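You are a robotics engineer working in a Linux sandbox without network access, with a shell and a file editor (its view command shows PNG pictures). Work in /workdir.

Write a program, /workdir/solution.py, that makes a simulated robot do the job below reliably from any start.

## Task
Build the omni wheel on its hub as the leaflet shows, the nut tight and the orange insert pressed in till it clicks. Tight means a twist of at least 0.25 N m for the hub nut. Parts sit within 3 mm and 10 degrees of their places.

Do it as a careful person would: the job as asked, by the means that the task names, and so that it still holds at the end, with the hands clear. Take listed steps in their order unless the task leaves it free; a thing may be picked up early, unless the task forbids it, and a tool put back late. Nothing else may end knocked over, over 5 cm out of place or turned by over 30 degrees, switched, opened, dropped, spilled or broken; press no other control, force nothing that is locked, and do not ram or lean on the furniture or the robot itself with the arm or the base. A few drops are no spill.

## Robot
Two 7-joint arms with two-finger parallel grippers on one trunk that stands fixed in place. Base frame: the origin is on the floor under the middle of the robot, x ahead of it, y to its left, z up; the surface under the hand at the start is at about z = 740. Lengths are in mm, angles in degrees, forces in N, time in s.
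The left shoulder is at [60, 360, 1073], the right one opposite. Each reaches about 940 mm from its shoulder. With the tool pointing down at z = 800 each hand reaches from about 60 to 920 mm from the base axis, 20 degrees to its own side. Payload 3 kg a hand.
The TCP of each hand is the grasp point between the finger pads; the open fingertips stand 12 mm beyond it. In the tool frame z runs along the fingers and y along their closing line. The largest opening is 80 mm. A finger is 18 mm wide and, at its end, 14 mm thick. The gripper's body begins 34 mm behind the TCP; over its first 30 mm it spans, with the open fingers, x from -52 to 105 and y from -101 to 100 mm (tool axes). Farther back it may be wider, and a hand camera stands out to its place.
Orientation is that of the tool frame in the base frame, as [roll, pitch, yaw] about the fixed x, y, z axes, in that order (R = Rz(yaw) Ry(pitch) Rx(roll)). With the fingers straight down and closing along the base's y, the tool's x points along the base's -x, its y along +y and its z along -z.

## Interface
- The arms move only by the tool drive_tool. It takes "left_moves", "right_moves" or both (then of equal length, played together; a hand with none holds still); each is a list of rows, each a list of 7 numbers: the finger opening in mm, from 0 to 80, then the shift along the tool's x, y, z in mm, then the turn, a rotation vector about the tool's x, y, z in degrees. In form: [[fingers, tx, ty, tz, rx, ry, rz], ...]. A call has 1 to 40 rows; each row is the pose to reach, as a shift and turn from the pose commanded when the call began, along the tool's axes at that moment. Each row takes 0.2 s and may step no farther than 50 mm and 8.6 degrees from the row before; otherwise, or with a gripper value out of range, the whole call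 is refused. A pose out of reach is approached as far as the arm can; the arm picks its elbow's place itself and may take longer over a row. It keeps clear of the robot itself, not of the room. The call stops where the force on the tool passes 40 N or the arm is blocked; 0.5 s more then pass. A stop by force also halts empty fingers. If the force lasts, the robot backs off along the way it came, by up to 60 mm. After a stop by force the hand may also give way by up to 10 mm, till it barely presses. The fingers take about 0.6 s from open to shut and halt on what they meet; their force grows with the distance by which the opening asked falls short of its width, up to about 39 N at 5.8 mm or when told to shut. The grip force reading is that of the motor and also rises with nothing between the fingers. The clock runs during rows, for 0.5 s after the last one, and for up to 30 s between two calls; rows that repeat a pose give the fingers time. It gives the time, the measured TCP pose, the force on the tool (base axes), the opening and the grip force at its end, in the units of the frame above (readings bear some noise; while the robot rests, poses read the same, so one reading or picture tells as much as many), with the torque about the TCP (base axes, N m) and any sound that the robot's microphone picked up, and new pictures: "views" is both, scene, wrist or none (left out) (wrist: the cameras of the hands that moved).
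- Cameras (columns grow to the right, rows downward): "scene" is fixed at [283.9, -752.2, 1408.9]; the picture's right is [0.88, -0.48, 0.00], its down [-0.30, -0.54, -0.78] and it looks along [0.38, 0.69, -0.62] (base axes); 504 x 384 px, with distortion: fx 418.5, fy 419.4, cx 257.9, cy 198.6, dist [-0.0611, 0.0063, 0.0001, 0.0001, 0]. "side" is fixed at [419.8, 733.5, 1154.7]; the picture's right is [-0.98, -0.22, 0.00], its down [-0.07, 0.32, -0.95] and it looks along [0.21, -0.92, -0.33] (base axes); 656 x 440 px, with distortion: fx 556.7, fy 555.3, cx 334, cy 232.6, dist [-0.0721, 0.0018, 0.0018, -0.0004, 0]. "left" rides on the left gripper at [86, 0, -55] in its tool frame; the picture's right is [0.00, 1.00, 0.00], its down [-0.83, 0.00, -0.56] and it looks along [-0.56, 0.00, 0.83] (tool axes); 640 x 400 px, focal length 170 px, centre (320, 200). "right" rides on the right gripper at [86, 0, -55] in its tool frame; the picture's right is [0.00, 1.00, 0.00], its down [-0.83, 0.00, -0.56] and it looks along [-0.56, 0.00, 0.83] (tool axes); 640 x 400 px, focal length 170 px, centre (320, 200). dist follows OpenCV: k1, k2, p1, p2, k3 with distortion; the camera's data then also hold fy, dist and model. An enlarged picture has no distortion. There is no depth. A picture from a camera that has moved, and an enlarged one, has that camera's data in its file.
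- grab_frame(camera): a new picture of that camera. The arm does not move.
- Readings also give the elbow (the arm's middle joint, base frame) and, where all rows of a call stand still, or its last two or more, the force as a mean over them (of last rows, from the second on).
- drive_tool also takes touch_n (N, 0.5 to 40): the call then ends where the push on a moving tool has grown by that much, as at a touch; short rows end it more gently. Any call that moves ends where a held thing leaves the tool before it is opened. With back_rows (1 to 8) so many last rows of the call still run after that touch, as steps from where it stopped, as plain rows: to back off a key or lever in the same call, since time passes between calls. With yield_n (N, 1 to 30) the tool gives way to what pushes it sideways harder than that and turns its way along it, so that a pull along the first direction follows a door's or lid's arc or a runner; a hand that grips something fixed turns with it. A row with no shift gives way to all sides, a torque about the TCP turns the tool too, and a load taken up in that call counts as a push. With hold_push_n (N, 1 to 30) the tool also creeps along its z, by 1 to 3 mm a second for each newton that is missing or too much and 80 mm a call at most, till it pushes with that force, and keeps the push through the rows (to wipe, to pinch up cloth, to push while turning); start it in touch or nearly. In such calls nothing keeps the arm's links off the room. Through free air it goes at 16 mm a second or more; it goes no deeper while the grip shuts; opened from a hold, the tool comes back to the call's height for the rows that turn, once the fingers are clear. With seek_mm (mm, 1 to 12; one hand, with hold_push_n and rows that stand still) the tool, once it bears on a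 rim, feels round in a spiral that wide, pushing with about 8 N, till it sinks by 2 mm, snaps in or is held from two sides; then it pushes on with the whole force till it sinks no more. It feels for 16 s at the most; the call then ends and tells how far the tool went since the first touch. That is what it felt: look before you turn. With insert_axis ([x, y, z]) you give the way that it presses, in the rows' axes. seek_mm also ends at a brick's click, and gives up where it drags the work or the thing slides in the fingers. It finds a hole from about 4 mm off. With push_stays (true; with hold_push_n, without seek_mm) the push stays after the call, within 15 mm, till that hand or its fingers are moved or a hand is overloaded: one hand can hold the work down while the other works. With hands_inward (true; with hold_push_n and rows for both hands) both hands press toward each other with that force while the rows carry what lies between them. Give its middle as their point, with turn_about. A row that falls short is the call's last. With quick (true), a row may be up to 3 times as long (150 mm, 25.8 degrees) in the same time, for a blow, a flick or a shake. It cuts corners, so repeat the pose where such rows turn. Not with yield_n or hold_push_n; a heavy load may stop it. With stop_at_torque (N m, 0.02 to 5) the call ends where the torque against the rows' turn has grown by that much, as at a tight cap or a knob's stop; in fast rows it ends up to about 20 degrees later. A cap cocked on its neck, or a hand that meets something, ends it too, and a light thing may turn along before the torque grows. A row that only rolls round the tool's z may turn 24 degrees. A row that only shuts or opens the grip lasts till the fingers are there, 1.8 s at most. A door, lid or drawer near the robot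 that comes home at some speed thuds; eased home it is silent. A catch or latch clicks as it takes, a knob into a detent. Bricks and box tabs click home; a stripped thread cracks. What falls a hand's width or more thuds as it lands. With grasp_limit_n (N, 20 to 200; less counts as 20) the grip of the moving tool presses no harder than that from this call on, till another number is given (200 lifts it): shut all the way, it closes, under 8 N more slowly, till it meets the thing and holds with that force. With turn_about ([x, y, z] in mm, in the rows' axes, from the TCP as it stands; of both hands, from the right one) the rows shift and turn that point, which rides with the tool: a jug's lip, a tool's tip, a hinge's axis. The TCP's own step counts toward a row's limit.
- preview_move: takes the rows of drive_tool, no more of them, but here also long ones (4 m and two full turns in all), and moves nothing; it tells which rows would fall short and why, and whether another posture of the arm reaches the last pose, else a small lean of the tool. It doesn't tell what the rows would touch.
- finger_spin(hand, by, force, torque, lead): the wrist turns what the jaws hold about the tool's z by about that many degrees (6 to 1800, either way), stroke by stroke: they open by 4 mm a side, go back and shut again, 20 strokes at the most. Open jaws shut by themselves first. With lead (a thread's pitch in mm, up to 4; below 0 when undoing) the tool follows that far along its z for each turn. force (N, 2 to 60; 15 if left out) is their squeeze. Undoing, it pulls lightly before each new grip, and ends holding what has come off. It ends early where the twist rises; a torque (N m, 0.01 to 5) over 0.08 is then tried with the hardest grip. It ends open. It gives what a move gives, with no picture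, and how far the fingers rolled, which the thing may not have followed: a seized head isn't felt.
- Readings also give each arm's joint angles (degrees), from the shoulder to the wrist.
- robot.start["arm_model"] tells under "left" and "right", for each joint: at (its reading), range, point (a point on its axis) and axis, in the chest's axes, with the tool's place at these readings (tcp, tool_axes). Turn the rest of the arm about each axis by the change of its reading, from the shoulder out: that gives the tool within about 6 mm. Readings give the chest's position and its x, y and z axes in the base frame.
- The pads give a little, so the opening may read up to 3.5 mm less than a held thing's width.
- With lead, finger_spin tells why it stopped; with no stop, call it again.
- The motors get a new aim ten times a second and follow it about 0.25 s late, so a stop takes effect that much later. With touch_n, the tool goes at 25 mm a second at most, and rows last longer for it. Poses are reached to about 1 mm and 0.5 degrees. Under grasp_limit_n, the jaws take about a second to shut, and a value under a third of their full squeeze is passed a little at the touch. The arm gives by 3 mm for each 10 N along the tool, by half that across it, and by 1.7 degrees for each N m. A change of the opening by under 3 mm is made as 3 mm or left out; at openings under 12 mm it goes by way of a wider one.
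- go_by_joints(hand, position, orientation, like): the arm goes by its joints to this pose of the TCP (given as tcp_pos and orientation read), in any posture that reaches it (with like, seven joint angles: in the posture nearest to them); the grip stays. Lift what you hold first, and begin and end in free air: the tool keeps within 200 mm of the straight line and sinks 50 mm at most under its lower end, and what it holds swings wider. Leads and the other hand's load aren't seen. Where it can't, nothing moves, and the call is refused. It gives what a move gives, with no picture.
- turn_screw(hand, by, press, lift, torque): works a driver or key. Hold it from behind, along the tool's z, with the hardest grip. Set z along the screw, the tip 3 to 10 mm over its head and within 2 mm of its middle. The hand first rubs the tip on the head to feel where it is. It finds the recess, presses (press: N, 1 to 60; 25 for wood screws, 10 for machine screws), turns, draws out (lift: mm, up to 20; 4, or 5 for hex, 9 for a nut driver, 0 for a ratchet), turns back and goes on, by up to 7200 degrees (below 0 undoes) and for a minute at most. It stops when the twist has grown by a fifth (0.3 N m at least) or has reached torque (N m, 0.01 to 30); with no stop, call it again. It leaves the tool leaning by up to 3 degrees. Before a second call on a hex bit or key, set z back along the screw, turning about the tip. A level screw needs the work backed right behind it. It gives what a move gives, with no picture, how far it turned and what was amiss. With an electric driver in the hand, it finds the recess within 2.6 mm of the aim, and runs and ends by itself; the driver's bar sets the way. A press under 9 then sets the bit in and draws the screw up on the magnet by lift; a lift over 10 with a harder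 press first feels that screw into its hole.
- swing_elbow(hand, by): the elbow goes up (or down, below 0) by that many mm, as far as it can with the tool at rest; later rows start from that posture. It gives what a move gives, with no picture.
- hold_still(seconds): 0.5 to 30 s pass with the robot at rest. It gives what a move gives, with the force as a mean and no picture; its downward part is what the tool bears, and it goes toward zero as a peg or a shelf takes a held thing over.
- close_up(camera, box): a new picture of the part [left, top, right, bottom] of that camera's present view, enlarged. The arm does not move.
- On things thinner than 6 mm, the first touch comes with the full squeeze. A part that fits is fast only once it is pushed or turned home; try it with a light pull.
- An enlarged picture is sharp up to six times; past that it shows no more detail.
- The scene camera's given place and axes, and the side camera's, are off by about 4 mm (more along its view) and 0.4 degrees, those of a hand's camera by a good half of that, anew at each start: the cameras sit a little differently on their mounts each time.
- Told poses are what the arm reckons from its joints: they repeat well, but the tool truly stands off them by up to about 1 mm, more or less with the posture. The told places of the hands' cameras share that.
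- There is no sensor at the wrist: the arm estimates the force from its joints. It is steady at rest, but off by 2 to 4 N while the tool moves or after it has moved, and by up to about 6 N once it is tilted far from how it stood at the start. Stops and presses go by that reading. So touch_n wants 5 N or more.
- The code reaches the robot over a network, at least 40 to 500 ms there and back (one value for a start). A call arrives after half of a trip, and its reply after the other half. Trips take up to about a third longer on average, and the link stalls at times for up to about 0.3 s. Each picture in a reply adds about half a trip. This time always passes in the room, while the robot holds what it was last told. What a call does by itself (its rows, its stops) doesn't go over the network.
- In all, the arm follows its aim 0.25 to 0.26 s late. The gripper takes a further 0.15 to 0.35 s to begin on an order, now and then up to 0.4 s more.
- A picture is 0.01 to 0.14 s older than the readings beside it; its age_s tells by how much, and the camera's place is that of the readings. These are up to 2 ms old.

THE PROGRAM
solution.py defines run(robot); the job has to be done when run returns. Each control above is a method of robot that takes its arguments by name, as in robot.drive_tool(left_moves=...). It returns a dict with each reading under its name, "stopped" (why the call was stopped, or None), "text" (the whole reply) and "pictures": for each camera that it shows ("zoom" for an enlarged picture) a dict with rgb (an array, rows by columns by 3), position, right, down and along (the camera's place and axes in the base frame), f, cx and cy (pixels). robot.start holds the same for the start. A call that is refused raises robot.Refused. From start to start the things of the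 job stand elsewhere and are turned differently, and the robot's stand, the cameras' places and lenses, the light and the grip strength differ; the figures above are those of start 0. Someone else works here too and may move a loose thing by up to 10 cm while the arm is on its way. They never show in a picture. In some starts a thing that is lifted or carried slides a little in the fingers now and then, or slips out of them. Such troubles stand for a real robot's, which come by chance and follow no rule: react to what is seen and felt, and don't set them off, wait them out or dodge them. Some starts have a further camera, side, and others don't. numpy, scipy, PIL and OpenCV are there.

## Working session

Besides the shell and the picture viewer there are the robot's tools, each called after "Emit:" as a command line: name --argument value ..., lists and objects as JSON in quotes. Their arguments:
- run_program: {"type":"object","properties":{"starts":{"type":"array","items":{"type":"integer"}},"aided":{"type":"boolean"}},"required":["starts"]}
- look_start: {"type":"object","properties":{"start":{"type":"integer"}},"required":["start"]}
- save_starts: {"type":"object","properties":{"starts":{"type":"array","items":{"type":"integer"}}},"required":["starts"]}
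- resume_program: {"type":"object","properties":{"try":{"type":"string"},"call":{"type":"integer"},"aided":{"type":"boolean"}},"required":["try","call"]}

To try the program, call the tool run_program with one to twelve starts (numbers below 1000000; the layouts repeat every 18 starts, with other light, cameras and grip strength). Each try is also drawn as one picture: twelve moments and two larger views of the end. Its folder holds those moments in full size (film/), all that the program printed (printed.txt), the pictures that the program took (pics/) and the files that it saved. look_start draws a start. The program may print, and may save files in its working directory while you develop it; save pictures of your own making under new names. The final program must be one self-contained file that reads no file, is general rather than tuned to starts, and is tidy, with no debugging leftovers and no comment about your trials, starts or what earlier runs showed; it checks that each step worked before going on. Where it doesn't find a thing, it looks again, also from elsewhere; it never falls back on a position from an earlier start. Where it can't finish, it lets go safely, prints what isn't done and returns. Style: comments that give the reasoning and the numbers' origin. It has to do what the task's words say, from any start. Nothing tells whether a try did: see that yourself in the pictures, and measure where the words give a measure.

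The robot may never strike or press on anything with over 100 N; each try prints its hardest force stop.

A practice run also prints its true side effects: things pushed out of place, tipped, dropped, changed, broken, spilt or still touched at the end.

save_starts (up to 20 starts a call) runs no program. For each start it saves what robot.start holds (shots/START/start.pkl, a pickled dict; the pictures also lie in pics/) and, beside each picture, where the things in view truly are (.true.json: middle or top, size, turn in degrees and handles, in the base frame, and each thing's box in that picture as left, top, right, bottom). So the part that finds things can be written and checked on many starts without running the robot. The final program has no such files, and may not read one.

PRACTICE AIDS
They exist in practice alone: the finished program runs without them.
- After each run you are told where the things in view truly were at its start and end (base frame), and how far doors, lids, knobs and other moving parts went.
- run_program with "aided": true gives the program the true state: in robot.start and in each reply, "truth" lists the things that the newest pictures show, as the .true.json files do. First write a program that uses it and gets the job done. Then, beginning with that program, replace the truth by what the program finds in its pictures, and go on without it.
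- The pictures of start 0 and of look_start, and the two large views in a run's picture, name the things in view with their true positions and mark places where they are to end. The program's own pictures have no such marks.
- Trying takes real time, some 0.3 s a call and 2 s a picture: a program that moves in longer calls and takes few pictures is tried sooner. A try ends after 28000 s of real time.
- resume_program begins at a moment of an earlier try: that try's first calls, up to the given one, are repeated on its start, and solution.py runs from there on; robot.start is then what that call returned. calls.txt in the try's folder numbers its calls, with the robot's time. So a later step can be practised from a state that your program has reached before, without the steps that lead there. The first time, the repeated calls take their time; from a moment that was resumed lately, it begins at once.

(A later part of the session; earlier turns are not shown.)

```bash
cd /workdir && cat src/e_plan.py
```

```text
# ------------------------------------------------------------------ planning

# The part of the table that the hands can work on, and the height map's extent (1 mm cells).
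WORK_LOW, WORK_HIGH = np.array([320.0, -570.0]), np.array([910.0, 570.0])
MAP_LOW, MAP_SIZE = np.array([200.0, -760.0]), np.array([900, 1520])


@dataclasses.dataclass(eq=False)
class Part:
    shape: object
    frame: np.ndarray

    @property
    def middle(self):
        return place(self.frame, Z * (self.shape.bottom + self.shape.top) / 2)


def cells(points):
    return tuple(np.clip((points[..., k] - (MAP_LOW[k] - 0.5)).astype(int), 0, MAP_SIZE[k] - 1) for k in (0, 1))


@functools.lru_cache(100)
def footprint(shape, numbers):
    """The map's cells under a part, and its heights there; numbers are those of its pose."""
    points = place(np.reshape(numbers, (4, 4)), shape.cloud)
    points = points[np.argsort(-points[:, 2])]
    highest = points[np.unique(np.ravel_multi_index(cells(points), MAP_SIZE), return_index=True)[1]]
    return cells(highest), highest[:, 2]


def with_parts(ground, parts):
    heights = ground.copy()
    for part in parts:
        under, tops = footprint(part.shape, tuple(part.frame.flat))
        heights[under] = np.maximum(heights[under], tops)
    return heights


def box_skin(boxes, margin, spacing):
    """Points on the sides and front faces of boxes that are widened by a margin."""
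    skins = []
    for low, high in boxes + np.array([[-1, -1, 0], [1, 1, 0]]) * margin:
        axes = [np.linspace(a, b, math.ceil((b - a) / step) + 1)
                for a, b, step in zip(low, high, (spacing, spacing, 2 * spacing))]
        grid = np.stack(np.meshgrid(*axes), -1).reshape(-1, 3)
        skins.append(grid[(grid[:, :2] == low[:2]).any(1) | (grid == high).any(1)])
    return np.vstack(skins)


@functools.cache
def hand_skin(narrow, wide, margin):
    """The hand's surface with a side margin.  The body, far from the measured part and near
    things that are less well known, keeps three times that to the sides and twice that below."""
    return np.vstack([box_skin(finger_boxes(narrow, wide), margin, 2.5),
                      box_skin(BODY_BOXES, 3 * margin, 6.0) + 2 * margin * Z])


def clearance(heights, tool, skin):
    points = place(tool, skin)
    return float((points[:, 2] - heights[cells(points)]).min())


def backed(tool, by):
    return tool @ pose(-Z * by)


@dataclasses.dataclass(eq=False)
class Grip:
    held: np.ndarray    # the part's pose in the tool frame
    width: float        # of the part between the pads
    opening: float
    cost: float
    final: bool         # whether the part can go into the wheel from this grip


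def list_grips(shape):
    """Ways to hold a part, cheapest first.  Pitching the tool about its closing line brings the
    wrist nearer to the shoulder and lifts the camera over things."""
    grips = []

    def add(point, yaw, pitch, depth, width, spare, cost, final):
        """The point of the part lies depth beyond the TCP; the fingertips are at 12."""
        tool = backed(pose(point, turn(Z * yaw) @ DOWN @ turn(Y * pitch)), depth)
        grips.append(Grip(inverse(tool), width, width + 2 * spare, cost + (pitch / 14) ** 2, final))

    if shape is ROLLER:
        # By the end faces, with the fingertips 1.8 mm over the pins: closing squares it and centres it
        # along its axis, where it has least play, and at its seat the fingers stay over the plate.
        for spare in (3.5, 2):
            add(Z * (ROLLER.PIN + 1.8), 90, 0, 12, 30, spare, 3.5 - spare, True)
        # Across the barrel, even askew, for one that is hard to get at.  It must then be put down again.
        for skew, pitch, depth, spare in itertools.product(range(-32, 33, 16), range(-32, 33, 4), (7, 9.5), (5, 3)):
            add([0, 0, 0], skew, pitch, depth, 20, spare + abs(skew) // 6,
                abs(skew) / 5 + (depth - 7) / 2 + (5 - spare) / 2, False)
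    else:
        # Plates by the boss with the fingertips just over the star, the nut low, the insert by the
        # top of its head, so that the fingertips still clear the nut when it is home.
        tips, width, pitches = {WHITE_PLATE: (23.5, 42, (0, 6, 12)), TOP_PLATE: (10.5, 52, (0, 6, 12)),
                                NUT: (2.5, 48, (0, 7, 14, 21)), INSERT: (11.5, 25, (0, 7, 14, 21))}[shape]
        for yaw, pitch, spare in itertools.product((0, 15, 30, 45) if shape.period else (0,),
                                                   sorted({*pitches, *(-p for p in pitches)}), (6, 3)):
            corner = 9 * math.sin(math.radians(abs(pitch)))     # how much lower a pad's corner hangs
            add(Z * (tips + corner), yaw, pitch, 12, width, spare, (6 - spare) / 2,
                shape not in (NUT, INSERT) or abs(pitch) < 10)      # these two are pressed down
    return sorted(grips, key=lambda grip: grip.cost)


GRIPS = {shape: list_grips(shape) for shape in (ROLLER, WHITE_PLATE, TOP_PLATE, NUT, INSERT)}


@functools.cache
def likenesses(shape, in_wheel):
    """The costs and the poses of the turns that leave the part looking the same.

    At a seat, a lean of 15 degrees would bring a fingertip's corner onto the plate before the
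    pins are half in their notches, and a camera on the hub's side has the hub in its way.
    """
    if shape is not ROLLER:
        yaws = np.arange(0, 360, shape.period or 15)
        return np.zeros(len(yaws)), np.array([upright([0, 0, 0], yaw) for yaw in yaws])
    rolls, gentle, inside = (range(-12, 13, 4), 6, 4.0) if in_wheel else (range(-32, 33, 4), 12, 0.0)
    turns = list(itertools.product(rolls, (0, 1)))
    return (np.array([(roll / gentle) ** 2 + inside * end for roll, end in turns]),
            np.array([pose(rotation=turn(X * roll) @ turn(Z * 180 * end)) for roll, end in turns]))


BACK_OFF = 16.0     # along the fingers: the tips then are clear of a roller or a boss
CHOICE = 2.0        # options that cost this much more than the best one are not looked at


def stances(arm, heights, shape, frame, grip, opening, in_wheel=False, limit=math.inf):
    """(cost, tool pose), cheapest first, of ways that the hand can hold the part there and back away."""
    costs, turns = likenesses(shape, in_wheel)
    tools = frame @ turns @ inverse(grip.held)
    costs = np.where(tools[:, 2, 2] < -0.75, costs + arm.strain(tools), np.inf)     # leaning 41 degrees at most
    tight, roomy = (hand_skin(grip.width - 2, opening, margin) for margin in (0.8, 3.5))
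    options = []
    for index in np.argsort(costs):
        cost, tool = costs[index], tools[index]
        if not cost < limit:
            break
        room = clearance(heights, tool, tight)
        if room > 0.3 and clearance(heights, backed(tool, BACK_OFF), tight) > 0.3:
            cost += np.clip(1 - clearance(heights, tool, roomy), 0, 6) / 2 + max(0.0, 2 - room)
            options.append((cost, tool))
            limit = min(limit, cost + CHOICE)
    return sorted(options, key=lambda option: option[0])


@dataclasses.dataclass(eq=False)
class Plan:
    cost: float
    arm: Arm
    part: Part
    grip: Grip
    pick: np.ndarray    # tool poses
    put: np.ndarray
    goal: np.ndarray    # the part's pose


def release_opening(grip):
    return grip.width + 5.0


def list_plans(arms, heights, part, goals, into_wheel):
    """The cheapest ways to take a part to one of the goals."""
    shape, plans, limit = part.shape, [], math.inf
    for grip, arm in itertools.product(GRIPS[shape], arms):
        if grip.cost > limit:
            break
        if into_wheel and not grip.final or np.linalg.norm(part.middle - arm.shoulder) > 1000:
            continue
        for cost, pick in stances(arm, heights, shape, part.frame, grip, grip.opening, False, limit - grip.cost)[:2]:
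            cost += grip.cost
            for goal in goals:
                for more, put in stances(arm, heights, shape, goal, grip, release_opening(grip),
                                         into_wheel, limit - cost)[:2]:
                    roll = abs(arm.posture(pick)[1] - arm.posture(put)[1])
                    plans.append(Plan(cost + more + roll / 250, arm, part, grip, pick, put, goal))
                    limit = min(limit, plans[-1].cost + CHOICE)
    return plans


def grip_cost(arms, heights, part, final):
    """What the best way to take hold of the part costs; infinite if there is none."""
    best = math.inf
    for grip, arm in itertools.product(GRIPS[part.shape], arms):
        if grip.cost < best and (grip.final or not final):
            for cost, _ in stances(arm, heights, part.shape, part.frame, grip, grip.opening, False, best - grip.cost):
                best = min(best, grip.cost + cost)
    return best


def map_ground(views, wheel, parts):
    """The heights of the table and of what stands on it besides the parts.

    There is no depth, so heights go by looks: large red or black things (the boxes of a
    wiring board) count as 64 mm high, and yellowish ones (trays, cables) as 9 mm.  Behind the
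    last part the leaflet leans, rising at about 50 degrees.
    """
    table = wheel[2, 3] - HUB_HEIGHT
    grid = level_grid(MAP_LOW, MAP_LOW + MAP_SIZE, table + 7)

    def looks(image):
        red, yellow = chroma(image)
        return np.dstack([(yellow > 0.18) & (red < 0.45) & (red > 0.05),
                          (likeness(image, "red") > 0.5) | (image.max(-1) < 0.33)]).astype(np.float32)

    flat, tall = (blend(views, grid, looks) > 0.5).astype(np.uint8).transpose(2, 0, 1).copy()
    tall[np.linalg.norm(grid[..., :2] - wheel[:2, 3], axis=-1) < STAR_RADIUS + 25] = 0
    tall = cv2.morphologyEx(cv2.morphologyEx(tall, cv2.MORPH_CLOSE, disc(3)), cv2.MORPH_OPEN, disc(14))
    for part in parts:
        if part.shape is INSERT:    # its blurred edge looks like wood
            flat[np.linalg.norm(grid[..., :2] - part.middle[:2], axis=-1) < INSERT.radius + 6] = 0
    ground = np.full(MAP_SIZE, table, np.float32)
    for mask, height, grow in ((flat, 8.5, 0), (tall, 64.0, 5)):
        mask = cv2.dilate(cv2.morphologyEx(mask, cv2.MORPH_OPEN, np.ones((2, 2)) if grow else disc(1)), disc(grow))
        for outline in cv2.findContours(mask, cv2.RETR_EXTERNAL, cv2.CHAIN_APPROX_SIMPLE)[0]:
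            if cv2.contourArea(outline) > 12:
                fill(ground, cv2.convexHull(outline)[:, 0, ::-1] * CELL, table + height)
    fill(ground, circle(64) + wheel[:2, 3] - MAP_LOW, table + 8)    # the hub's foot
    return ground


def with_leaflet(ground, foot, table):
    x = MAP_LOW[0] + np.arange(MAP_SIZE[0], dtype=np.float32)
    return np.maximum(ground, table + 1.2 * (x[:, None] - foot)).astype(np.float32)
```

```bash
cd /workdir && sed -n 1,330p src/f_job.py
```

```text
# --------------------------------------------------------- looking and moving

class Bench:
    """What is known of the table, and the moves that keep clear of it."""

    def __init__(self, robot):
        self.robot = robot
        self.arms = [Arm(robot, "left"), Arm(robot, "right")]
        self.parked = set()
        self.ground = np.full(MAP_SIZE, 830.0, np.float32)      # hub high, till it has been seen
        self.wheel = self.table = self.leaflet_foot = None
        self.loose, self.built = [], []
        self.surveys = 0

    def heights(self, without=None):
        return with_parts(self.ground, [part for part in self.built + self.loose if part is not without])

    @property
    def plate(self):
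        """The uppermost plate on the hub."""
        return [part for part in self.built if part.shape in (BOTTOM_PLATE, WHITE_PLATE, TOP_PLATE)][-1]

    def has(self, shape):
        return any(part.shape is shape for part in self.built)

    def look(self, arm, point, radius):
        view = arm.look(point, radius)
        view.hub = self.wheel
        return view

    def fly(self, arm, goal):
        """Go up, across and down, no higher than needed: what slips then falls less far."""
        narrow, wide = sorted([round(arm.width), round(arm.opening)])
        skin = hand_skin(narrow, wide, 5.0)
        if arm.load:
            skin = np.vstack([skin, place(arm.grip.held, arm.load.shape.cloud[::25])])
        heights = self.heights()
        floor = 18 + max(tool[2, 3] - clearance(heights, tool, skin)
                         for tool in [arm.pose] + arm.sweep(arm.pose, goal))
        first, last = (shifted(tool, Z * max(0.0, floor - tool[2, 3])) for tool in (arm.pose, goal))
        # A pose is repeated at each corner, or the lagging arm would cut it.
        way = straight(arm.pose, first) + [first] + arm.sweep(first, last) + [last] + straight(last, goal)
        stopped = arm.drive(way)
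        if not stopped and arm.off(goal) > 3:
            stopped = arm.line(goal)
        if stopped or arm.off(goal) > 6:
            raise Trouble(f"the {arm.side} hand did not arrive: {stopped or 'it fell short'}")

    def park(self, arm):
        """Rest aside, but not so near the shoulder that the upper arm has to pass the vertical."""
        rest = [630, arm.sign * 500, 1000]
        if arm not in self.parked:
            self.fly(arm, pointing_down(rest))
            self.parked.add(arm)
            if abs(arm.twist) > 30:
                arm.unwind(rest)

    def make_way(self, arm):
        """Park the other arm.  Park this one, too, if its upper arm has twisted so far that the
        first joint would soon meet its stop."""
        self.park(self.arms[arm is self.arms[0]])
        if abs(arm.twist) > 65 and not arm.load:
            self.park(arm)

    def travel(self, arm, goal):
        self.make_way(arm)
        self.parked.discard(arm)
        self.fly(arm, goal)

    def table_views(self):
        """Twelve pictures from 285 mm up, at about a pixel to the mm, cropped above the fingers.
        Every other survey stands a little elsewhere, to see behind things."""
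        aside = 45 * (self.surveys % 2)
        self.surveys += 1
        views = []
        for arm in sorted(self.arms, key=lambda arm: arm in self.parked):
            for x, y in ((450, 110), (620, 110), (790, 110), (790, 340), (620, 340), (450, 340)):
                self.travel(arm, pointing_down([x - aside / 2, arm.sign * (y + aside), 970]))
                views.append(arm.picture([120, 0, 520, 250]))
            self.park(arm)
        return views

    def wheel_views(self, arm, stands):
        """Pictures of the wheel from 190 mm, for each (yaw, sideways lean, backward lean)."""
        centre = self.wheel[:3, 3] + Z * (self.plate.shape.top if self.built else 0)
        outward = unit((centre - arm.shoulder) * [1, 1, 0])
        views = []
        for yaw, sideways, backward in stands:
            lean = outward * sideways + np.cross(outward, Z) * backward
            tool = pointing_down(centre, heading(outward) + yaw, lean) @ pose([20, 0, -105])
            while arm.posture(tool)[0] < 20:
                tool = shifted(tool, -10 * outward)
            self.travel(arm, tool)
            views.append(self.look(arm, centre, 85))
        return views

    def find_hub(self, views):
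        """Of the two blue stars, the higher one is the bottom plate on its hub."""
        stars = find(views, BOTTOM_PLATE, WORK_LOW, WORK_HIGH, 765, 4)
        frame = max((frame for frame, _ in stars), key=lambda frame: frame[2, 3], default=None)
        if frame is None or frame[2, 3] < 760:      # the top plate lies at about 750, this one at 773
            raise Trouble("the hub was not found")
        return frame

    def calibrate(self, views):
        """Turned and leaned views of the one plate tell how each camera truly sits on its hand."""
        frames = []
        for arm in self.arms[::-1]:
            arm.opening = 80.0
            near = self.wheel_views(arm, ((80, 0, 15), (0, 24, 5), (0, -24, 5), (-80, 0, 15)))
            near += sorted((view for view in views if view.arm is arm),
                           key=lambda view: apart(view.camera, self.wheel))[:2]
            frame = self.wheel
            for reach in (9.0, 2.0):
                frame, share = fit(near, BOTTOM_PLATE, frame, (6, 6, 6, 1e-3, 1e-3, 3), reach, (3, 3, 3, .4, .4, .4))
            if share < SEEN:
                raise Trouble(f"the {arm.side} camera did not make out the bottom plate")
            frames.append(frame)
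        self.wheel = pose((frames[0][:3, 3] + frames[1][:3, 3]) / 2, frames[0][:3, :3])
        self.table = self.wheel[2, 3] - HUB_HEIGHT
        self.built = [Part(HUB, self.wheel), Part(BOTTOM_PLATE, self.wheel)]

    def survey(self):
        """Look over the whole table, and find every part that is not yet in the wheel."""
        views = self.table_views()
        if not self.built:
            for arm in self.arms:
                arm.white = white_gains([view for view in views if view.arm is arm])
            self.wheel = self.find_hub(views)
            self.calibrate(views)
        found = []
        for shape in GRIPS:
            if shape is ROLLER or not self.has(shape):
                resting = self.table - shape.bottom
                frames = find(views, shape, WORK_LOW, WORK_HIGH, resting + 2, 20 if shape is ROLLER else 3)
                found += [Part(shape, frame) for frame, _ in frames
                          if -4 < frame[2, 3] - resting < 24 and apart(frame, self.wheel) > 35
                          and not any(np.linalg.norm(frame[:3, 3] - part.frame[:3, 3]) < 12 for part in self.built)]
        ground = map_ground(views, self.wheel, found)
        # Red patches on a box are no rollers.  The lists are in the order of their scores.
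        found = [part for part in found if ground[cells(part.middle)] < self.table + 30]
        self.loose = []
        for shape in GRIPS:
            self.loose += [part for part in found if part.shape is shape][:self.wanting(shape)]
        if self.leaflet_foot is None:
            self.leaflet_foot = 15 + max([part.middle[0] + part.shape.radius for part in self.loose]
                                         + [self.wheel[0, 3] + 2 * STAR_RADIUS])
        self.ground = with_leaflet(ground, self.leaflet_foot, self.table)

    def wanting(self, shape):
        return (12 if shape is ROLLER else 1) - sum(part.shape is shape for part in self.built)

    def free_spots(self, part):
        """Poses on bare table that both arms reach, well away from the wheel and all else."""
        bare = (self.heights(part)[::4, ::4] < self.table + 2).astype(np.uint8)
        room = 4 * cv2.distanceTransform(bare, cv2.DIST_L2, 5)
        spots = np.stack(np.meshgrid(*map(np.arange, bare.shape), indexing="ij"), -1) * 4 + MAP_LOW
        score = np.minimum(room, part.shape.radius + 45) - 0.04 * np.linalg.norm(spots - part.middle[:2], axis=-1)
        for arm in self.arms:
            score[np.linalg.norm(spots - arm.shoulder[:2], axis=-1) > 760] = -np.inf
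        score[(np.linalg.norm(spots - self.wheel[:2, 3], axis=-1) < 165) | (spots[..., 0] < 440)] = -np.inf
        frames = []
        for _ in range(3):
            best = spots[np.unravel_index(score.argmax(), score.shape)]
            score[np.linalg.norm(spots - best, axis=-1) < 70] = -np.inf
            yaws = (0, 45, 90, 135) if part.shape is ROLLER else (0,)
            frames += [upright([*best, self.table - part.shape.bottom], yaw) for yaw in yaws]
        return frames


# ------------------------------------------------------------------ handling

class Handler(Bench):
    """Taking parts up and putting them down."""

    def __init__(self, robot):
        super().__init__(robot)
        self.unseen = []    # poses where the close look has failed
        self.moved = []     # poses where parts have been put down

    def choose(self, plans):
        """The cheapest plan that the robot's own preview accepts; a change of arms costs a little."""
        plans = sorted(plans, key=lambda plan: plan.cost + 0.5 * (plan.arm in self.parked))
        refused = []
        for plan in plans:
            arm = plan.arm
            if any(other.arm is arm and angle_between(other.pick, plan.pick) < 6
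                   and angle_between(other.put, plan.put) < 6 for other in refused):
                continue
            self.make_way(arm)
            there = arm.sweep(arm.pose, plan.pick)
            if arm.reaches(there + arm.sweep(plan.pick, plan.put, arm.posture(plan.pick)[1])):
                return plan
            refused.append(plan)
            if len(refused) > 12:
                break
        return None

    def in_sight(self, tool, part):
        """Whether the camera sees the part over what stands between."""
        eye = place(tool, CAMERA[:3, 3])
        line = part.middle + (eye - part.middle) * np.linspace(0.1, 1, 60)[:, None]
        return clearance(self.heights(part), np.eye(4), np.vstack([line, line - 9 * Z])) > 0

    def pick(self, plan):
        arm, part, grip = plan.arm, plan.part, plan.grip
        relative = inverse(part.frame) @ plan.pick
        stands = [shifted(backed(plan.pick, BACK_OFF), Z * rise) for rise in (35, 70, 110)]
        arm.opening = grip.opening
        self.travel(arm, next((tool for tool in stands if self.in_sight(tool, part)), stands[-1]))

        # The part may have been moved since the survey, so it is measured again from near.
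        view = self.look(arm, part.middle, part.shape.radius + 14)
        frame, score = refine([view], part.shape, part.frame, lying_leeway(part.shape, 0.7, 4))
        if score > SEEN:
            part.frame = levelled(frame)
        elif not any(apart(part.frame, other) < 3 for other in self.unseen):
            self.unseen.append(part.frame)      # if a new survey finds it here again, that is trusted
            raise Trouble(f"the {part.shape.name} is no longer where it was")
        tool = part.frame @ relative
        near = backed(tool, BACK_OFF)
        stopped = arm.line(shifted(near, Z * 20)) or arm.align(near, 0.8, touch_n=10, step=5)
        stopped = stopped or arm.line(tool, step=2.5, touch_n=7)
        if stopped and arm.off(tool) > 2.5:
            raise Trouble(f"the hand met something on its way down to the {part.shape.name}")
        arm.set_opening(0)
        if part.shape is ROLLER and grip.final and arm.width > 32:      # too low: they closed on the pins
            arm.set_opening(grip.opening + 1)
            arm.line(backed(arm.pose, 1.7))
            arm.set_opening(0)
        # The pads give, so the opening reads up to 3.5 mm under the part's width.
        if not grip.width - 4.5 < arm.width < grip.opening - 3:
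            raise Trouble(f"the fingers closed to {arm.width} mm on the {part.shape.name}")
        held = inverse(arm.pose) @ tool @ grip.held
        held[1, 3] = grip.held[1, 3]    # closing has centred it, and has squared a roller
        if part.shape is ROLLER:
            held[:3, :3] = grip.held[:3, :3]
        self.loose.remove(part)
        arm.load, arm.grip = part, dataclasses.replace(grip, held=held, width=max(grip.width, round(arm.width + 1)))

    def measure_held(self, arm):
        """Where the part truly sits between the fingers; it may have slid."""
        shape, guess = arm.load.shape, arm.pose @ arm.grip.held
        centre = place(guess, Z * (shape.bottom + shape.top) / 2)
        view = self.look(arm, centre + arm.pose[:3, 0] * shape.radius / 4, 0.65 * shape.radius + 12)
        yaw = 5 if shape.period else 1e-3
        leeway = (1.5, 2, 2, 1e-3, 0.15, 0.15) if shape is ROLLER else (2, 2, 0.5, 1, 1, yaw)
        frame, score = refine([view], shape, guess, leeway, 4.0)
        if score < 0.65:
            wider = np.multiply(leeway, 4)
            slides = [pose([x, 0, z], turn(Y * pitch)) for x, z, pitch in itertools.product((-5, 0, 5), (0, 5), (-12, 0, 12))]
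            frame, score = max([(frame, score)] + [refine([view], shape, arm.pose @ slide @ arm.grip.held, wider)
                                                   for slide in slides], key=lambda result: result[1])
        if score < SEEN:
            raise Trouble(f"the {shape.name} could not be made out in the hand")
        arm.grip.held = inverse(arm.pose) @ frame

    def let_go(self, arm):
        """Open a little, and back out along the fingers, then upward."""
        part = arm.load
        part.frame = arm.pose @ arm.grip.held
        arm.load = None
        arm.set_opening(release_opening(arm.grip))
        clear = backed(arm.pose, BACK_OFF)
        arm.drive(straight(arm.pose, clear, 4) + straight(clear, shifted(clear, Z * 20)))
        return part

    def set_down(self, arm):
        """Put what the hand holds on a free spot of the table."""
        part, heights = arm.load, self.heights()
        options = [option for spot in self.free_spots(part) for option in
                   stances(arm, heights, part.shape, spot, arm.grip, release_opening(arm.grip))]
        if not options:
            raise Trouble(f"there is no place to put the {part.shape.name} down")
        tool = min(options, key=lambda option: option[0] + abs(arm.posture(option[1])[1] - arm.roll) / 250)[1]
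        self.travel(arm, shifted(tool, Z * 18))
        arm.lower(19.5, 6)
        self.loose.append(self.let_go(arm))
        part.frame = upright([*part.frame[:2, 3], self.table - part.shape.bottom], heading(part.frame[:3, 0]))
        self.moved.append(part.frame)

    def was_moved(self, part):
        return any(apart(part.frame, other) < 10 for other in self.moved)

    def on_thread(self, part):
        return (part.shape is NUT and apart(part.frame, self.wheel) < 3 and tilt_of(part.frame) < 3
                and part.frame[2, 3] < self.wheel[2, 3] + THREAD_TOP - 2)

    def move_aside(self, part):
        """Take a part to where it can be gripped in any way.  Tell whether that was possible."""
        if self.was_moved(part) or self.on_thread(part):
            return False
        plan = self.choose(list_plans(self.arms, self.heights(part), part, self.free_spots(part)[::3], False))
        if plan:
            self.pick(plan)
            self.set_down(plan.arm)
        return plan is not None

    def make_room(self, part):
        """Move the part aside, or else a neighbour that may be in the way.  Tell whether one was moved."""
        if self.move_aside(part):
            return True
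        if grip_cost(self.arms, with_parts(self.ground, self.built), part, False) == math.inf:
            return False
        neighbours = sorted((other for other in self.loose if other is not part
                             and apart(other.frame, part.frame) < other.shape.radius + 80),
                            key=lambda other: apart(other.frame, part.frame) - other.shape.radius)
        return any(self.move_aside(other) for other in neighbours)

    def plan_for(self, shape, goals):
        """A plan that takes a loose part of this shape to one of the goals.  Parts near the wheel
        go first, to make room.  With no direct way, the part or its neighbours are moved first."""
        while True:
            parts = sorted((part for part in self.loose if part.shape is shape),
                           key=lambda part: apart(part.frame, self.wheel))
            if not parts:
                raise Trouble(f"no loose {shape.name} is in sight")
            plans = []
            for rank, part in enumerate(parts):
                for plan in list_plans(self.arms, self.heights(part), part, goals, True):
                    plan.cost += 0.7 * rank
                    plans.append(plan)
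                if plans and min(plan.cost for plan in plans) < 1.5 + 0.7 * rank:
                    break
            plan = self.choose(plans)
            if (not plan or plan.cost > 8) and any(self.make_room(part) for part in ([plan.part] if plan else parts)):
                continue
            if not plan:
```

```bash
cd /workdir && sed -n 330,640p src/f_job.py; cat w/z_dev.py; cat w/fits.py; cat w/ed.py
```

```text
            if not plan:
                raise Trouble(f"no grip takes a {shape.name} to the wheel")
            return plan

    def clear_around(self):
        """Move parts away while it is still easy, if the growing wheel would make them hard to grip."""
        lower = [Part(ROLLER, seat) for seat in seats(Part(BOTTOM_PLATE, self.wheel))]
        rest = [Part(shape, self.wheel @ pose(Z * level)) for shape, level in LEVEL.items()]
        both = lower + rest[:1] + [Part(ROLLER, seat) for seat in seats(rest[0])]
        before = {ROLLER: lower if self.wanting(ROLLER) > 6 else both, WHITE_PLATE: lower,
                  TOP_PLATE: both, NUT: both + rest[1:2], INSERT: both + rest[1:3]}
        now = with_parts(self.ground, self.built)
        for part in sorted(self.loose, key=lambda part: -part.frame[0, 3]):
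            if 70 < apart(part.frame, self.wheel) < 190:
                later = grip_cost(self.arms, with_parts(now, before[part.shape]), part, True)
                while later > 5 and later > grip_cost(self.arms, now, part, False) + 1:
                    if not self.make_room(part) or self.was_moved(part):
                        break


# ------------------------------------------------------------------ assembly

def seats(plate):
    """The poses of the six rollers in the bottom plate or in the white one."""
    top, first = (0, 0) if plate.shape is BOTTOM_PLATE else (22, 30)
    return [plate.frame @ upright(Z * (top - SEAT_DEPTH), first + yaw) @ upright(X * SEAT_RADIUS, 90)
            for yaw in SIXTHS]


class Builder(Handler):
    """The steps of the leaflet, and how to go on after a mishap."""

    def __init__(self, robot):
        super().__init__(robot)
        self.felt_tight = self.clicked = False

    def empty_seats(self):
        return [seat for seat in seats(self.plate)
                if not any(np.linalg.norm(part.frame[:3, 3] - seat[:3, 3]) < 8 for part in self.built)]

    def plate_view(self, arm):
        return self.look(arm, place(self.plate.frame, Z * min(self.plate.shape.top, 22)), 68)

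    def measure_plate(self, views):
        """The uppermost plate as an arm sees it from where it stands."""
        plate = self.plate
        frame, score = max((refine(views, plate.shape, plate.frame @ upright([0, 0, 0], by), (2, 2, 1, 0.1, 0.1, 3), 3.0)
                            for by in (0, 4, -4)), key=lambda result: result[1])
        if score < SEEN:
            raise Trouble(f"the {plate.shape.name} on the hub could not be made out")
        # The wheel doesn't shift, but the hub may turn some degrees in its foot, and a plate on the hub.
        plate.frame = upright(plate.frame[:3, 3], heading(frame[:3, 0]))
        return Part(plate.shape, frame)

    def tool_for(self, arm, goal, planned):
        """The tool pose that puts the part, as it is now held, at the goal.  Of the turns that
        leave the part looking the same, the one nearest to the planned pose is taken."""
        shape, tool = arm.load.shape, goal @ inverse(arm.grip.held)
        options = [goal @ turned @ inverse(goal) @ tool for turned in likenesses(shape, True)[1]]
        if shape is ROLLER or shape is NUT:     # round things may be turned freely about their axis
            axis = goal[:3, 0] if shape is ROLLER else goal[:3, 2]
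            rest = [axis * (axis @ turn_vector(planned[:3, :3] @ option[:3, :3].T)) for option in options]
            options = [turned_about(option, goal[:3, 3], by) for option, by in zip(options, rest)]
        return min(options, key=lambda option: angle_between(option, planned))

    def is_filled(self, views, seat):
        """A pin that rests on the plate beside its notch would lift the roller's middle by 2.2 mm,
        shift it by over 1 mm, and tilt it by 7 degrees."""
        frame, score = refine(views, ROLLER, seat, (1, 1, 0.3, 1e-3, 0.7, 3), 4.0)
        return (score > SEEN and np.linalg.norm(frame[:3, 3] - seat[:3, 3]) < 2.2
                and abs(frame[:3, 0] @ seat[:3, 0]) > math.cos(math.radians(4.5)))

    def seat_roller(self):
        plan = self.plan_for(ROLLER, [shifted(seat, Z * 3.5) for seat in self.empty_seats()])
        arm = plan.arm
        self.pick(plan)
        self.travel(arm, shifted(plan.put, Z * 22))
        # The barrel has 0.65 mm of play at each end, about what sight and arm achieve; where it
        # lands on the plate, it is tried a little to either side.
        for attempt, (along, across) in enumerate(((0, 0), (0, 0), (0.6, 0), (-0.6, 0), (0, 0.8), (0, -0.8),
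                                                   (1.2, 0), (-1.2, 0))):
            if attempt < 2:
                self.measure_held(arm)
                seat = min(seats(self.measure_plate([self.plate_view(arm)])), key=lambda seat: apart(seat, plan.goal))
            tool = self.tool_for(arm, seat @ pose([along, across, 0]), plan.put)
            # The fingertips stop just over the plate, and the roller falls the last millimetre.
            tips = place(tool, np.array(list(itertools.product((-9, 9), (-29, 29), (12,)))))[:, 2].min()
            tool = shifted(tool, Z * max(0.5, seat[2, 3] + SEAT_DEPTH + 0.6 - tips))
            entry = seat[2, 3] + SEAT_DEPTH + ROLLER.END + 1.5 - (tool @ arm.grip.held)[2, 3]
            arm.align(shifted(tool, Z * entry), 0.22)
            arm.lower(arm.pose[2, 3] - tool[2, 3], 5)
            if (arm.pose @ arm.grip.held)[2, 3] < seat[2, 3] + SEAT_DEPTH + 0.8:
                break
            arm.line(shifted(tool, Z * (22 if attempt == 0 else entry + 1)), step=5)
        else:
            raise Trouble("a roller did not go into its seat")
        part = self.let_go(arm)
        if not self.is_filled([self.look(arm, seat[:3, 3], 32)], seat):
            self.loose.append(part)
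            raise Trouble("a roller does not lie right in its seat")
        self.built.append(Part(ROLLER, shifted(plan.goal, -Z * 3.5)))

    def plan_to_hub(self, shape):
        return self.plan_for(shape, [pose(self.wheel[:3, 3] + Z * LEVEL[shape], self.plate.frame[:3, :3])])

    def fetch(self, plan):
        """Measure the wheel from the posture that will place the part, fetch the part, and hold it
        over the hub.  Gives the part's goal and the tool pose for it."""
        arm, shape = plan.arm, plan.part.shape
        goal = self.measure_goal(arm, shape, plan.put)
        self.pick(plan)
        self.travel(arm, shifted(plan.put, Z * (THREAD_TOP - LEVEL[shape] + 10)))
        self.measure_held(arm)
        tool = self.tool_for(arm, goal, plan.put)
        if clearance(self.heights(), tool, hand_skin(arm.grip.width, release_opening(arm.grip), 0.0)) < -1:
            raise Trouble(f"the {shape.name} has slid too far in the fingers")
        return goal, tool

    def measure_goal(self, arm, shape, tool):
        """A plate's, the nut's or the insert's place, as seen from over the tool pose that will put it there."""
        arm.opening = 80.0
        self.travel(arm, shifted(tool, Z * (THREAD_TOP - LEVEL[shape] + 25)))
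        view = self.plate_view(arm)
        seen = self.measure_plate([view])
        goal = upright(place(seen.frame, Z * (LEVEL[shape] - LEVEL.get(seen.shape, 0))), heading(seen.frame[:3, 0]))
        if shape in (NUT, INSERT):      # these go by the hub's own top, not by a plate that has play on it
            view = arm.look(place(self.wheel, Z * THREAD_TOP), 22)
            hub, score = refine([view], HUB, goal @ pose(-Z * LEVEL[shape]), (1, 1, 0.2, 1e-3, 1e-3, 1e-3), 1.5)
            if score > SEEN:
                goal[:2, 3] = hub[:2, 3]
        elif not all(self.is_filled([view], seat) for seat in seats(seen)):
            raise Trouble(f"a roller is missing under the {shape.name}")
        return goal

    def confirm(self, arm, shape, goal, within):
        """Enter the part as built if it is seen in its place."""
        view = self.look(arm, place(goal, Z * shape.top / 2), shape.radius + 8)
        frame, score = refine([view], shape, goal, (0.7, 0.7, 3, 2, 2, 4 if shape.period else 1e-3), 4.0)
        if score < SEEN or abs(frame[2, 3] - goal[2, 3]) > within or tilt_of(frame) > 3:
            raise Trouble(f"the {shape.name} does not sit in its place")
        self.built.append(Part(shape, upright(self.wheel[:3, 3] + Z * LEVEL[shape], heading(frame[:3, 0]))))

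    def work_down(self, arm, tool, start, enough, nudges):
        """Lower the part from start mm over its place till it is within enough of it.  Where it
        catches, lift it a little and try again, shifted and turned by each nudge in turn."""
        centre = tool @ arm.grip.held
        for x, y, yaw in nudges:
            target = centre @ upright([x, y, 0], yaw) @ inverse(centre) @ tool
            arm.align(shifted(target, Z * start), 0.25)
            arm.lower(arm.pose[2, 3] - tool[2, 3] + 1, 6)
            if arm.pose[2, 3] - tool[2, 3] < enough:
                return
            start = arm.pose[2, 3] - tool[2, 3] + 2
        raise Trouble(f"the {arm.load.shape.name} caught on the hub")

    def mount_plate(self, shape):
        plan = self.plan_to_hub(shape)
        arm = plan.arm
        goal, tool = self.fetch(plan)
        # It has 0.4 mm of play on the hexagon, and its gaps must pass all six rollers' ends.
        nudges = [(0, 0, 0), (0, 0, 0)] + [(0, 0, yaw) for yaw in (0.6, -0.6, 1.2, -1.2)] + [
            (*(0.6 * around(angle)[:2]), 0) for angle in SIXTHS]
        self.work_down(arm, tool, THREAD_TOP - LEVEL[shape] + 2, 2.0, nudges)
        self.let_go(arm)
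        arm.line(shifted(arm.pose, Z * 25))
        self.confirm(arm, shape, goal, 2.0)

    def mount_nut(self):
        plan = self.plan_to_hub(NUT)
        arm = plan.arm
        if self.on_thread(plan.part):
            self.pick(plan)
            goal = pose([*plan.part.frame[:2, 3], plan.goal[2, 3]])
        else:
            goal, tool = self.fetch(plan)
            # The nut slips some 5 mm over the thread's top before the thread takes it.
            self.work_down(arm, tool, THREAD_TOP - LEVEL[NUT] + 2, 6.0,
                           [(0, 0, 0)] + [(*around(angle)[:2], 0) for angle in SIXTHS])
        # Grip anew, with the tool on the hub's axis and the fingertips 4 mm over the nut's underside.
        height = (arm.pose @ arm.grip.held)[2, 3] + 4 + 12
        arm.load = None
        arm.set_opening(58)
        arm.align(pointing_down([*goal[:2, 3], height], yaw_and_lean(arm.pose)[0]), 0.5)
        # It takes about three turns.  The stop is set a fifth over the twist asked for, since a weak grip
        # slips on the nut from about 0.35 N m on.  A last stroke adds what the pads can carry.
        self.felt_tight = any(arm.spin(by, squeeze, torque) for by, squeeze, torque in
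                              ((1440, 20, 1.2 * TIGHT), (360, 20, 1.2 * TIGHT), (45, 20, 1.08 * TIGHT)))
        arm.spin(25, 60, 1.8 * TIGHT)
        arm.line(shifted(arm.pose, Z * 45))
        self.confirm(arm, NUT, goal, 1.5)

    def mount_insert(self):
        plan = self.plan_to_hub(INSERT)
        arm = plan.arm
        goal, tool = self.fetch(plan)
        # Its shank goes 7 mm deep into the bore.
        self.work_down(arm, tool, 9, 5.5, [(0, 0, 0), (0, 0, 0)] + [(*(0.6 * around(angle)[:2]), 0) for angle in SIXTHS])
        self.clicked = self.clicked or arm.heard_click
        self.let_go(arm)
        # Between the pads it would slide under the push that it takes, so the shut fingertips press it.
        top = pointing_down(place(goal, Z * (INSERT.top + 12)), yaw_and_lean(arm.pose)[0])
        arm.set_opening(0)
        for force in (20, 30):
            if not self.clicked:
                arm.align(shifted(top, Z * 8), 0.5)
                arm.lower(10 + 0.3 * force, force)      # the arm gives 0.3 mm a newton
                self.clicked = arm.heard_click
        arm.line(shifted(top, Z * 20), step=5)
        arm.opening = 60.0
        arm.line(shifted(top, Z * 30))
        if not self.clicked:
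            raise Trouble("the insert did not click")
        self.confirm(arm, INSERT, goal, 1.5)

    def wanted(self):
        """What is next on the leaflet, if anything."""
        if not self.has(TOP_PLATE) and self.empty_seats():
            return ROLLER
        return next((shape for shape in LEVEL if not self.has(shape)), None)

    def build(self):
        while shape := self.wanted():
            if shape is ROLLER:
                self.seat_roller()
            elif shape is NUT:
                self.mount_nut()
            elif shape is INSERT:
                self.mount_insert()
            else:
                self.clear_around()
                self.mount_plate(shape)

    def free_hands(self):
        """Put down what is still held, and rise clear of whatever may have fallen on the wheel."""
        for arm in self.arms:
            if arm.load and arm.width < arm.grip.width / 2:
                arm.load = None
            if arm.load:
                self.set_down(arm)
            elif arm.pose[2, 3] < 890:
                if arm.opening == 0 and arm.width > 1:
                    arm.set_opening(min(arm.width + 7, 80))
                arm.line(backed(arm.pose, BACK_OFF), step=5)
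                arm.line(shifted(arm.pose, Z * max(0.0, 890 - arm.pose[2, 3])))

    def inspect_rollers(self, views):
        """See which seats are filled.  Gives any other rollers on the wheel."""
        seen = self.measure_plate(views)
        level = seats(seen)[0][2, 3]
        self.built = [part for part in self.built if part.shape is not ROLLER or part.frame[2, 3] < level - 8]
        self.built += [Part(ROLLER, seat) for seat, there in zip(seats(self.plate), seats(seen))
                       if self.is_filled(views, there)]
        centre = self.wheel[:2, 3]
        return [Part(ROLLER, frame) for frame, _ in find(views, ROLLER, centre - 66, centre + 66, level + 5, 9)
                if frame[2, 3] > level - 10
                and not any(np.linalg.norm(frame[:3, 3] - part.frame[:3, 3]) < 10 for part in self.built)]

    def inspect_wheel(self):
        """After a mishap, see what is on the hub.  Gives the parts that lie there out of place."""
        views = self.wheel_views(min(self.arms, key=lambda arm: arm in self.parked), ((70, 0, 10), (-70, 0, 10)))
        shape, centre = self.wanted(), self.wheel[:2, 3]
        if shape is not ROLLER:
            level = self.wheel[2, 3] + LEVEL[shape]
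            heights = np.arange(level - 4, self.wheel[2, 3] + THREAD_TOP + 5, 12)
            found = [result for z in heights for result in find(views, shape, centre - 50, centre + 50, z, 1)
                     if result[0][2, 3] > level - (4 if shape.radius > 50 else 14)]
            if found:
                frame = max(found, key=lambda result: result[1])[0]
                home = apart(frame, self.wheel) < 3 and frame[2, 3] < level + 1.5 and tilt_of(frame) < 3
                if not home or shape is NUT or shape is INSERT and not self.clicked:
                    return [Part(shape, frame)]
                self.built.append(Part(shape, upright([*centre, level], heading(frame[:3, 0]))))
        return [] if self.has(TOP_PLATE) else self.inspect_rollers(views)

    def take_stock(self):
        self.free_hands()
        strays = self.inspect_wheel() if self.built and self.wanted() else []
        self.survey()
        self.loose = strays + [part for part in self.loose
                               if all(np.linalg.norm(part.middle - stray.middle) > 12 for stray in strays)]
        for part in strays:
            if part.shape is not ROLLER:    # it hides the wheel, so it is fetched anew from the table
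                self.move_aside(part)
        self.clear_around()

    def undone(self):
        missing = [f"{self.wanting(shape)} x {shape.name}" for shape in GRIPS if self.wanting(shape)]
        if missing:
            return "not in the wheel: " + ", ".join(missing)
        return None if self.felt_tight else f"the fingers slipped on the nut before its twist reached {TIGHT} N m"


def run(robot):
    builder = Builder(robot)
    setbacks = collections.Counter()    # by how many parts were in place
    while max(setbacks.values(), default=0) < PATIENCE:
        try:
            builder.take_stock()
            builder.build()
            break
        except (Trouble, robot.Refused) as trouble:
            print("Looking again, since", trouble)
            setbacks[len(builder.built)] += 1
    try:
        builder.free_hands()
        for arm in builder.arms:
            builder.park(arm)
    except (Trouble, robot.Refused) as trouble:
        print("The hands could not be taken away, since", trouble)
    print(f"Not done: {builder.undone()}." if builder.undone() else "The wheel is built.")


# ======== DEV LOGGING ========
np.set_printoptions(precision=2, suppress=True, linewidth=170)
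_LOG = open("log.txt", "w")
_T = [0.0, 0]
_JL = open("joints.txt", "w")
PATIENCE = 4
def log(*a):
    print(f"[{_T[1]:4d} {_T[0]:6.1f}]", *a, file=_LOG, flush=True)
def P(f):
    return f"{f[:3,3]} h{heading(f[:3,0]):.1f} t{tilt_of(f):.1f}"
def D(a, b):
    d = inverse(b) @ a
    return f"{d[:3,3]}{turn_vector(d[:3,:3])}"
class _Spy:
    def __init__(s, r): s._r = r
    def __getattr__(s, n):
        f = getattr(s._r, n)
        if n in ("start", "Refused"): return f
        def g(**k):
            _T[1] += 1
            r = f(**k)
            _T[0] = r.get("time", _T[0])
            if r.get("stopped") or r.get("heard"): log("   !", n, r.get("stopped"), r.get("heard"), r.get("left_ft_force"), r.get("right_ft_force"))
            if n == "preview_move" and "every row is in reach" not in r["text"]: log("   preview:", r["text"][:160])
            if "time" in r: print(_T[1], n, r["time"], *[(r[a + "_tcp_pos"], r[a + "_orientation"], r[a + "_joint angles"], r[a + "_gripper_width"], r[a + "_grip_force"], r[a + "_ft_force"]) for a in ("left", "right") if a + "_moves" in k or k.get("hand") == a], file=_JL, flush=True)
            if n == "finger_spin": log("   spin", r.get("fingers rolled"), r.get("strokes"))
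            return r
        return g
def _wrap(cls, name, after=None, before=None):
    f = getattr(cls, name)
    def g(s, *a, **k):
        if before: before(s, *a, **k)
        r = f(s, *a, **k)
        if after: after(s, r, *a, **k)
        return r
    setattr(cls, name, g)
_refine = refine
_QUIET = [False]
def refine(views, shape, frame, leeway, reach=6.0):
    r = _refine(views, shape, frame, leeway, reach)
    if not _QUIET[0]: _keep(views, shape, frame, leeway, reach, r)
    if not _QUIET[0]: log(f"   fit {shape.name} {r[1]:.2f} {P(r[0])} d{D(r[0], frame)}")
    return r
_find = find
def find(*a):
    _QUIET[0] = True
    r = _find(*a)
    _QUIET[0] = False
    log("   find", a[1].name, [(f[:3, 3].round().astype(int).tolist(), round(float(s), 2)) for f, s in r])
    return r
_wrap(Handler, "pick", before=lambda s, p: log(f"PICK {p.part.shape.name} {p.arm.side} c{p.cost:.1f} w{p.grip.width} o{p.grip.opening} {P(p.part.frame)} -> {p.goal[:3,3]} lean {yaw_and_lean(p.pick)[1][:2]} {yaw_and_lean(p.put)[1][:2]} yaw {yaw_and_lean(p.pick)[0]:.0f} {yaw_and_lean(p.put)[0]:.0f}"),
      after=lambda s, r, p: log(f"   got w{p.arm.width} held {p.arm.grip.held[:3,3]}"))
_wrap(Handler, "measure_held", after=lambda s, r, arm: log(f"   held {arm.grip.held[:3,3]} {turn_vector(arm.grip.held[:3,:3] @ DOWN)}"))
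_wrap(Arm, "lower", after=lambda s, r, by, force: log(f"   lowered by {by:.1f} f{force}: {s.pose[:3,3]}"), before=lambda s, by, force: log(f"   from {s.pose[:3,3]}"))
_wrap(Arm, "align", after=lambda s, r, goal, within, **k: log(f"   aligned {D(s.pose, goal)}"))
_wrap(Bench, "calibrate", after=lambda s, r, v: log("wheel", P(s.wheel), [D(a.mount, np.eye(4)) for a in s.arms]))
_wrap(Bench, "survey", after=lambda s, r: log("survey", len(s.loose), "leaflet", s.leaflet_foot))
_wrap(Handler, "set_down", after=lambda s, r, arm: log("set down", P(s.loose[-1].frame)))
_Trouble_init = Trouble.__init__
def _ti(s, *a):
    log("TROUBLE", *a)
    _Trouble_init(s, *a)
Trouble.__init__ = _ti
_run = run
def run(robot):
    try:
        _run(_Spy(robot))
    finally:
        print("calls", _T[1], "time", _T[0])
import pickle as _pickle
_KEPT = open("fits.pkl", "wb")
_seen_views = {}
def _keep(views, shape, frame, leeway, reach, r):
    vs = []
    for v in views:
        key = id(v)
        new = key not in _seen_views or _seen_views[key] is not v
        _seen_views.clear() if len(_seen_views) > 8 else None
        _seen_views[key] = v
        vs.append(dict(key=key, jpg=cv2.imencode(".png", v.rgb)[1] if new else None, focal=v.focal, centre=v.centre, told=v.told, tool=v.tool, width=v.width, hub=v.hub, mount=v.arm.mount, white=v.arm.white, side=v.arm.side))
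    _pickle.dump(dict(call=_T[1], shape=shape.name, guess=frame, leeway=leeway, reach=reach, result=r, views=vs), _KEPT); _KEPT.flush()
from dev import *
def load(run):
    out=[];ims={}
    with open(f'/workdir/runs/{run}/fits.pkl','rb') as f:
        while True:
            try: d=pickle.load(f)
            except EOFError: break
            V=[]
            for v in d['views']:
                if v['jpg'] is not None: ims[v['key']]=v['jpg']
                a=FA(v['side']); a.mount=v['mount']; a.white=v['white']
                w=View.__new__(View); w.arm=a; w.png=ims[v['key']]
                for k in('focal','centre','told','tool','width','hub'): setattr(w,k,v[k])
                V.append(w)
            d['V']=V; d['S']={s.name:s for s in [*GRIPS,BOTTOM_PLATE,HUB]}[d['shape']]; out.append(d)
    return out
def ready(d):
    for w in d['V']:
        if not hasattr(w,'rgb'): w.rgb=cv2.imdecode(w.png,1)
    return d['V']
def pic(d,k=0,frame=None):
    im=draw(ready(d)[k],[(d['S'],d['result'][0] if frame is None else frame)]); cv2.putText(im,f"{d['call']} {d['shape']} {d['result'][1]:.2f}",(5,20),0,.6,(255,255,0),2); return im
if __name__=='__main__':
    ims=[]
    for a in sys.argv[1:]:
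        if '_start' in a: F=load(a); continue
        c,_,k=a.partition(':'); ds=[d for d in F if d['call']==int(c)]; ims.append(pic(ds[int(k or -1)]))
    sheet(ims,min(3,len(ims)))
def sub(p, a, b, new):
    p='/workdir/src/'+p; s=open(p).read(); assert s.count(a)==1,(a,s.count(a)); i=s.index(a); j=s.index(b,i+1) if b else len(s); open(p,'w').write(s[:i]+new+s[j:])
def rep(p, a, new):
    p='/workdir/src/'+p; s=open(p).read(); assert s.count(a)==1,(a,s.count(a)); open(p,'w').write(s.replace(a,new))
```

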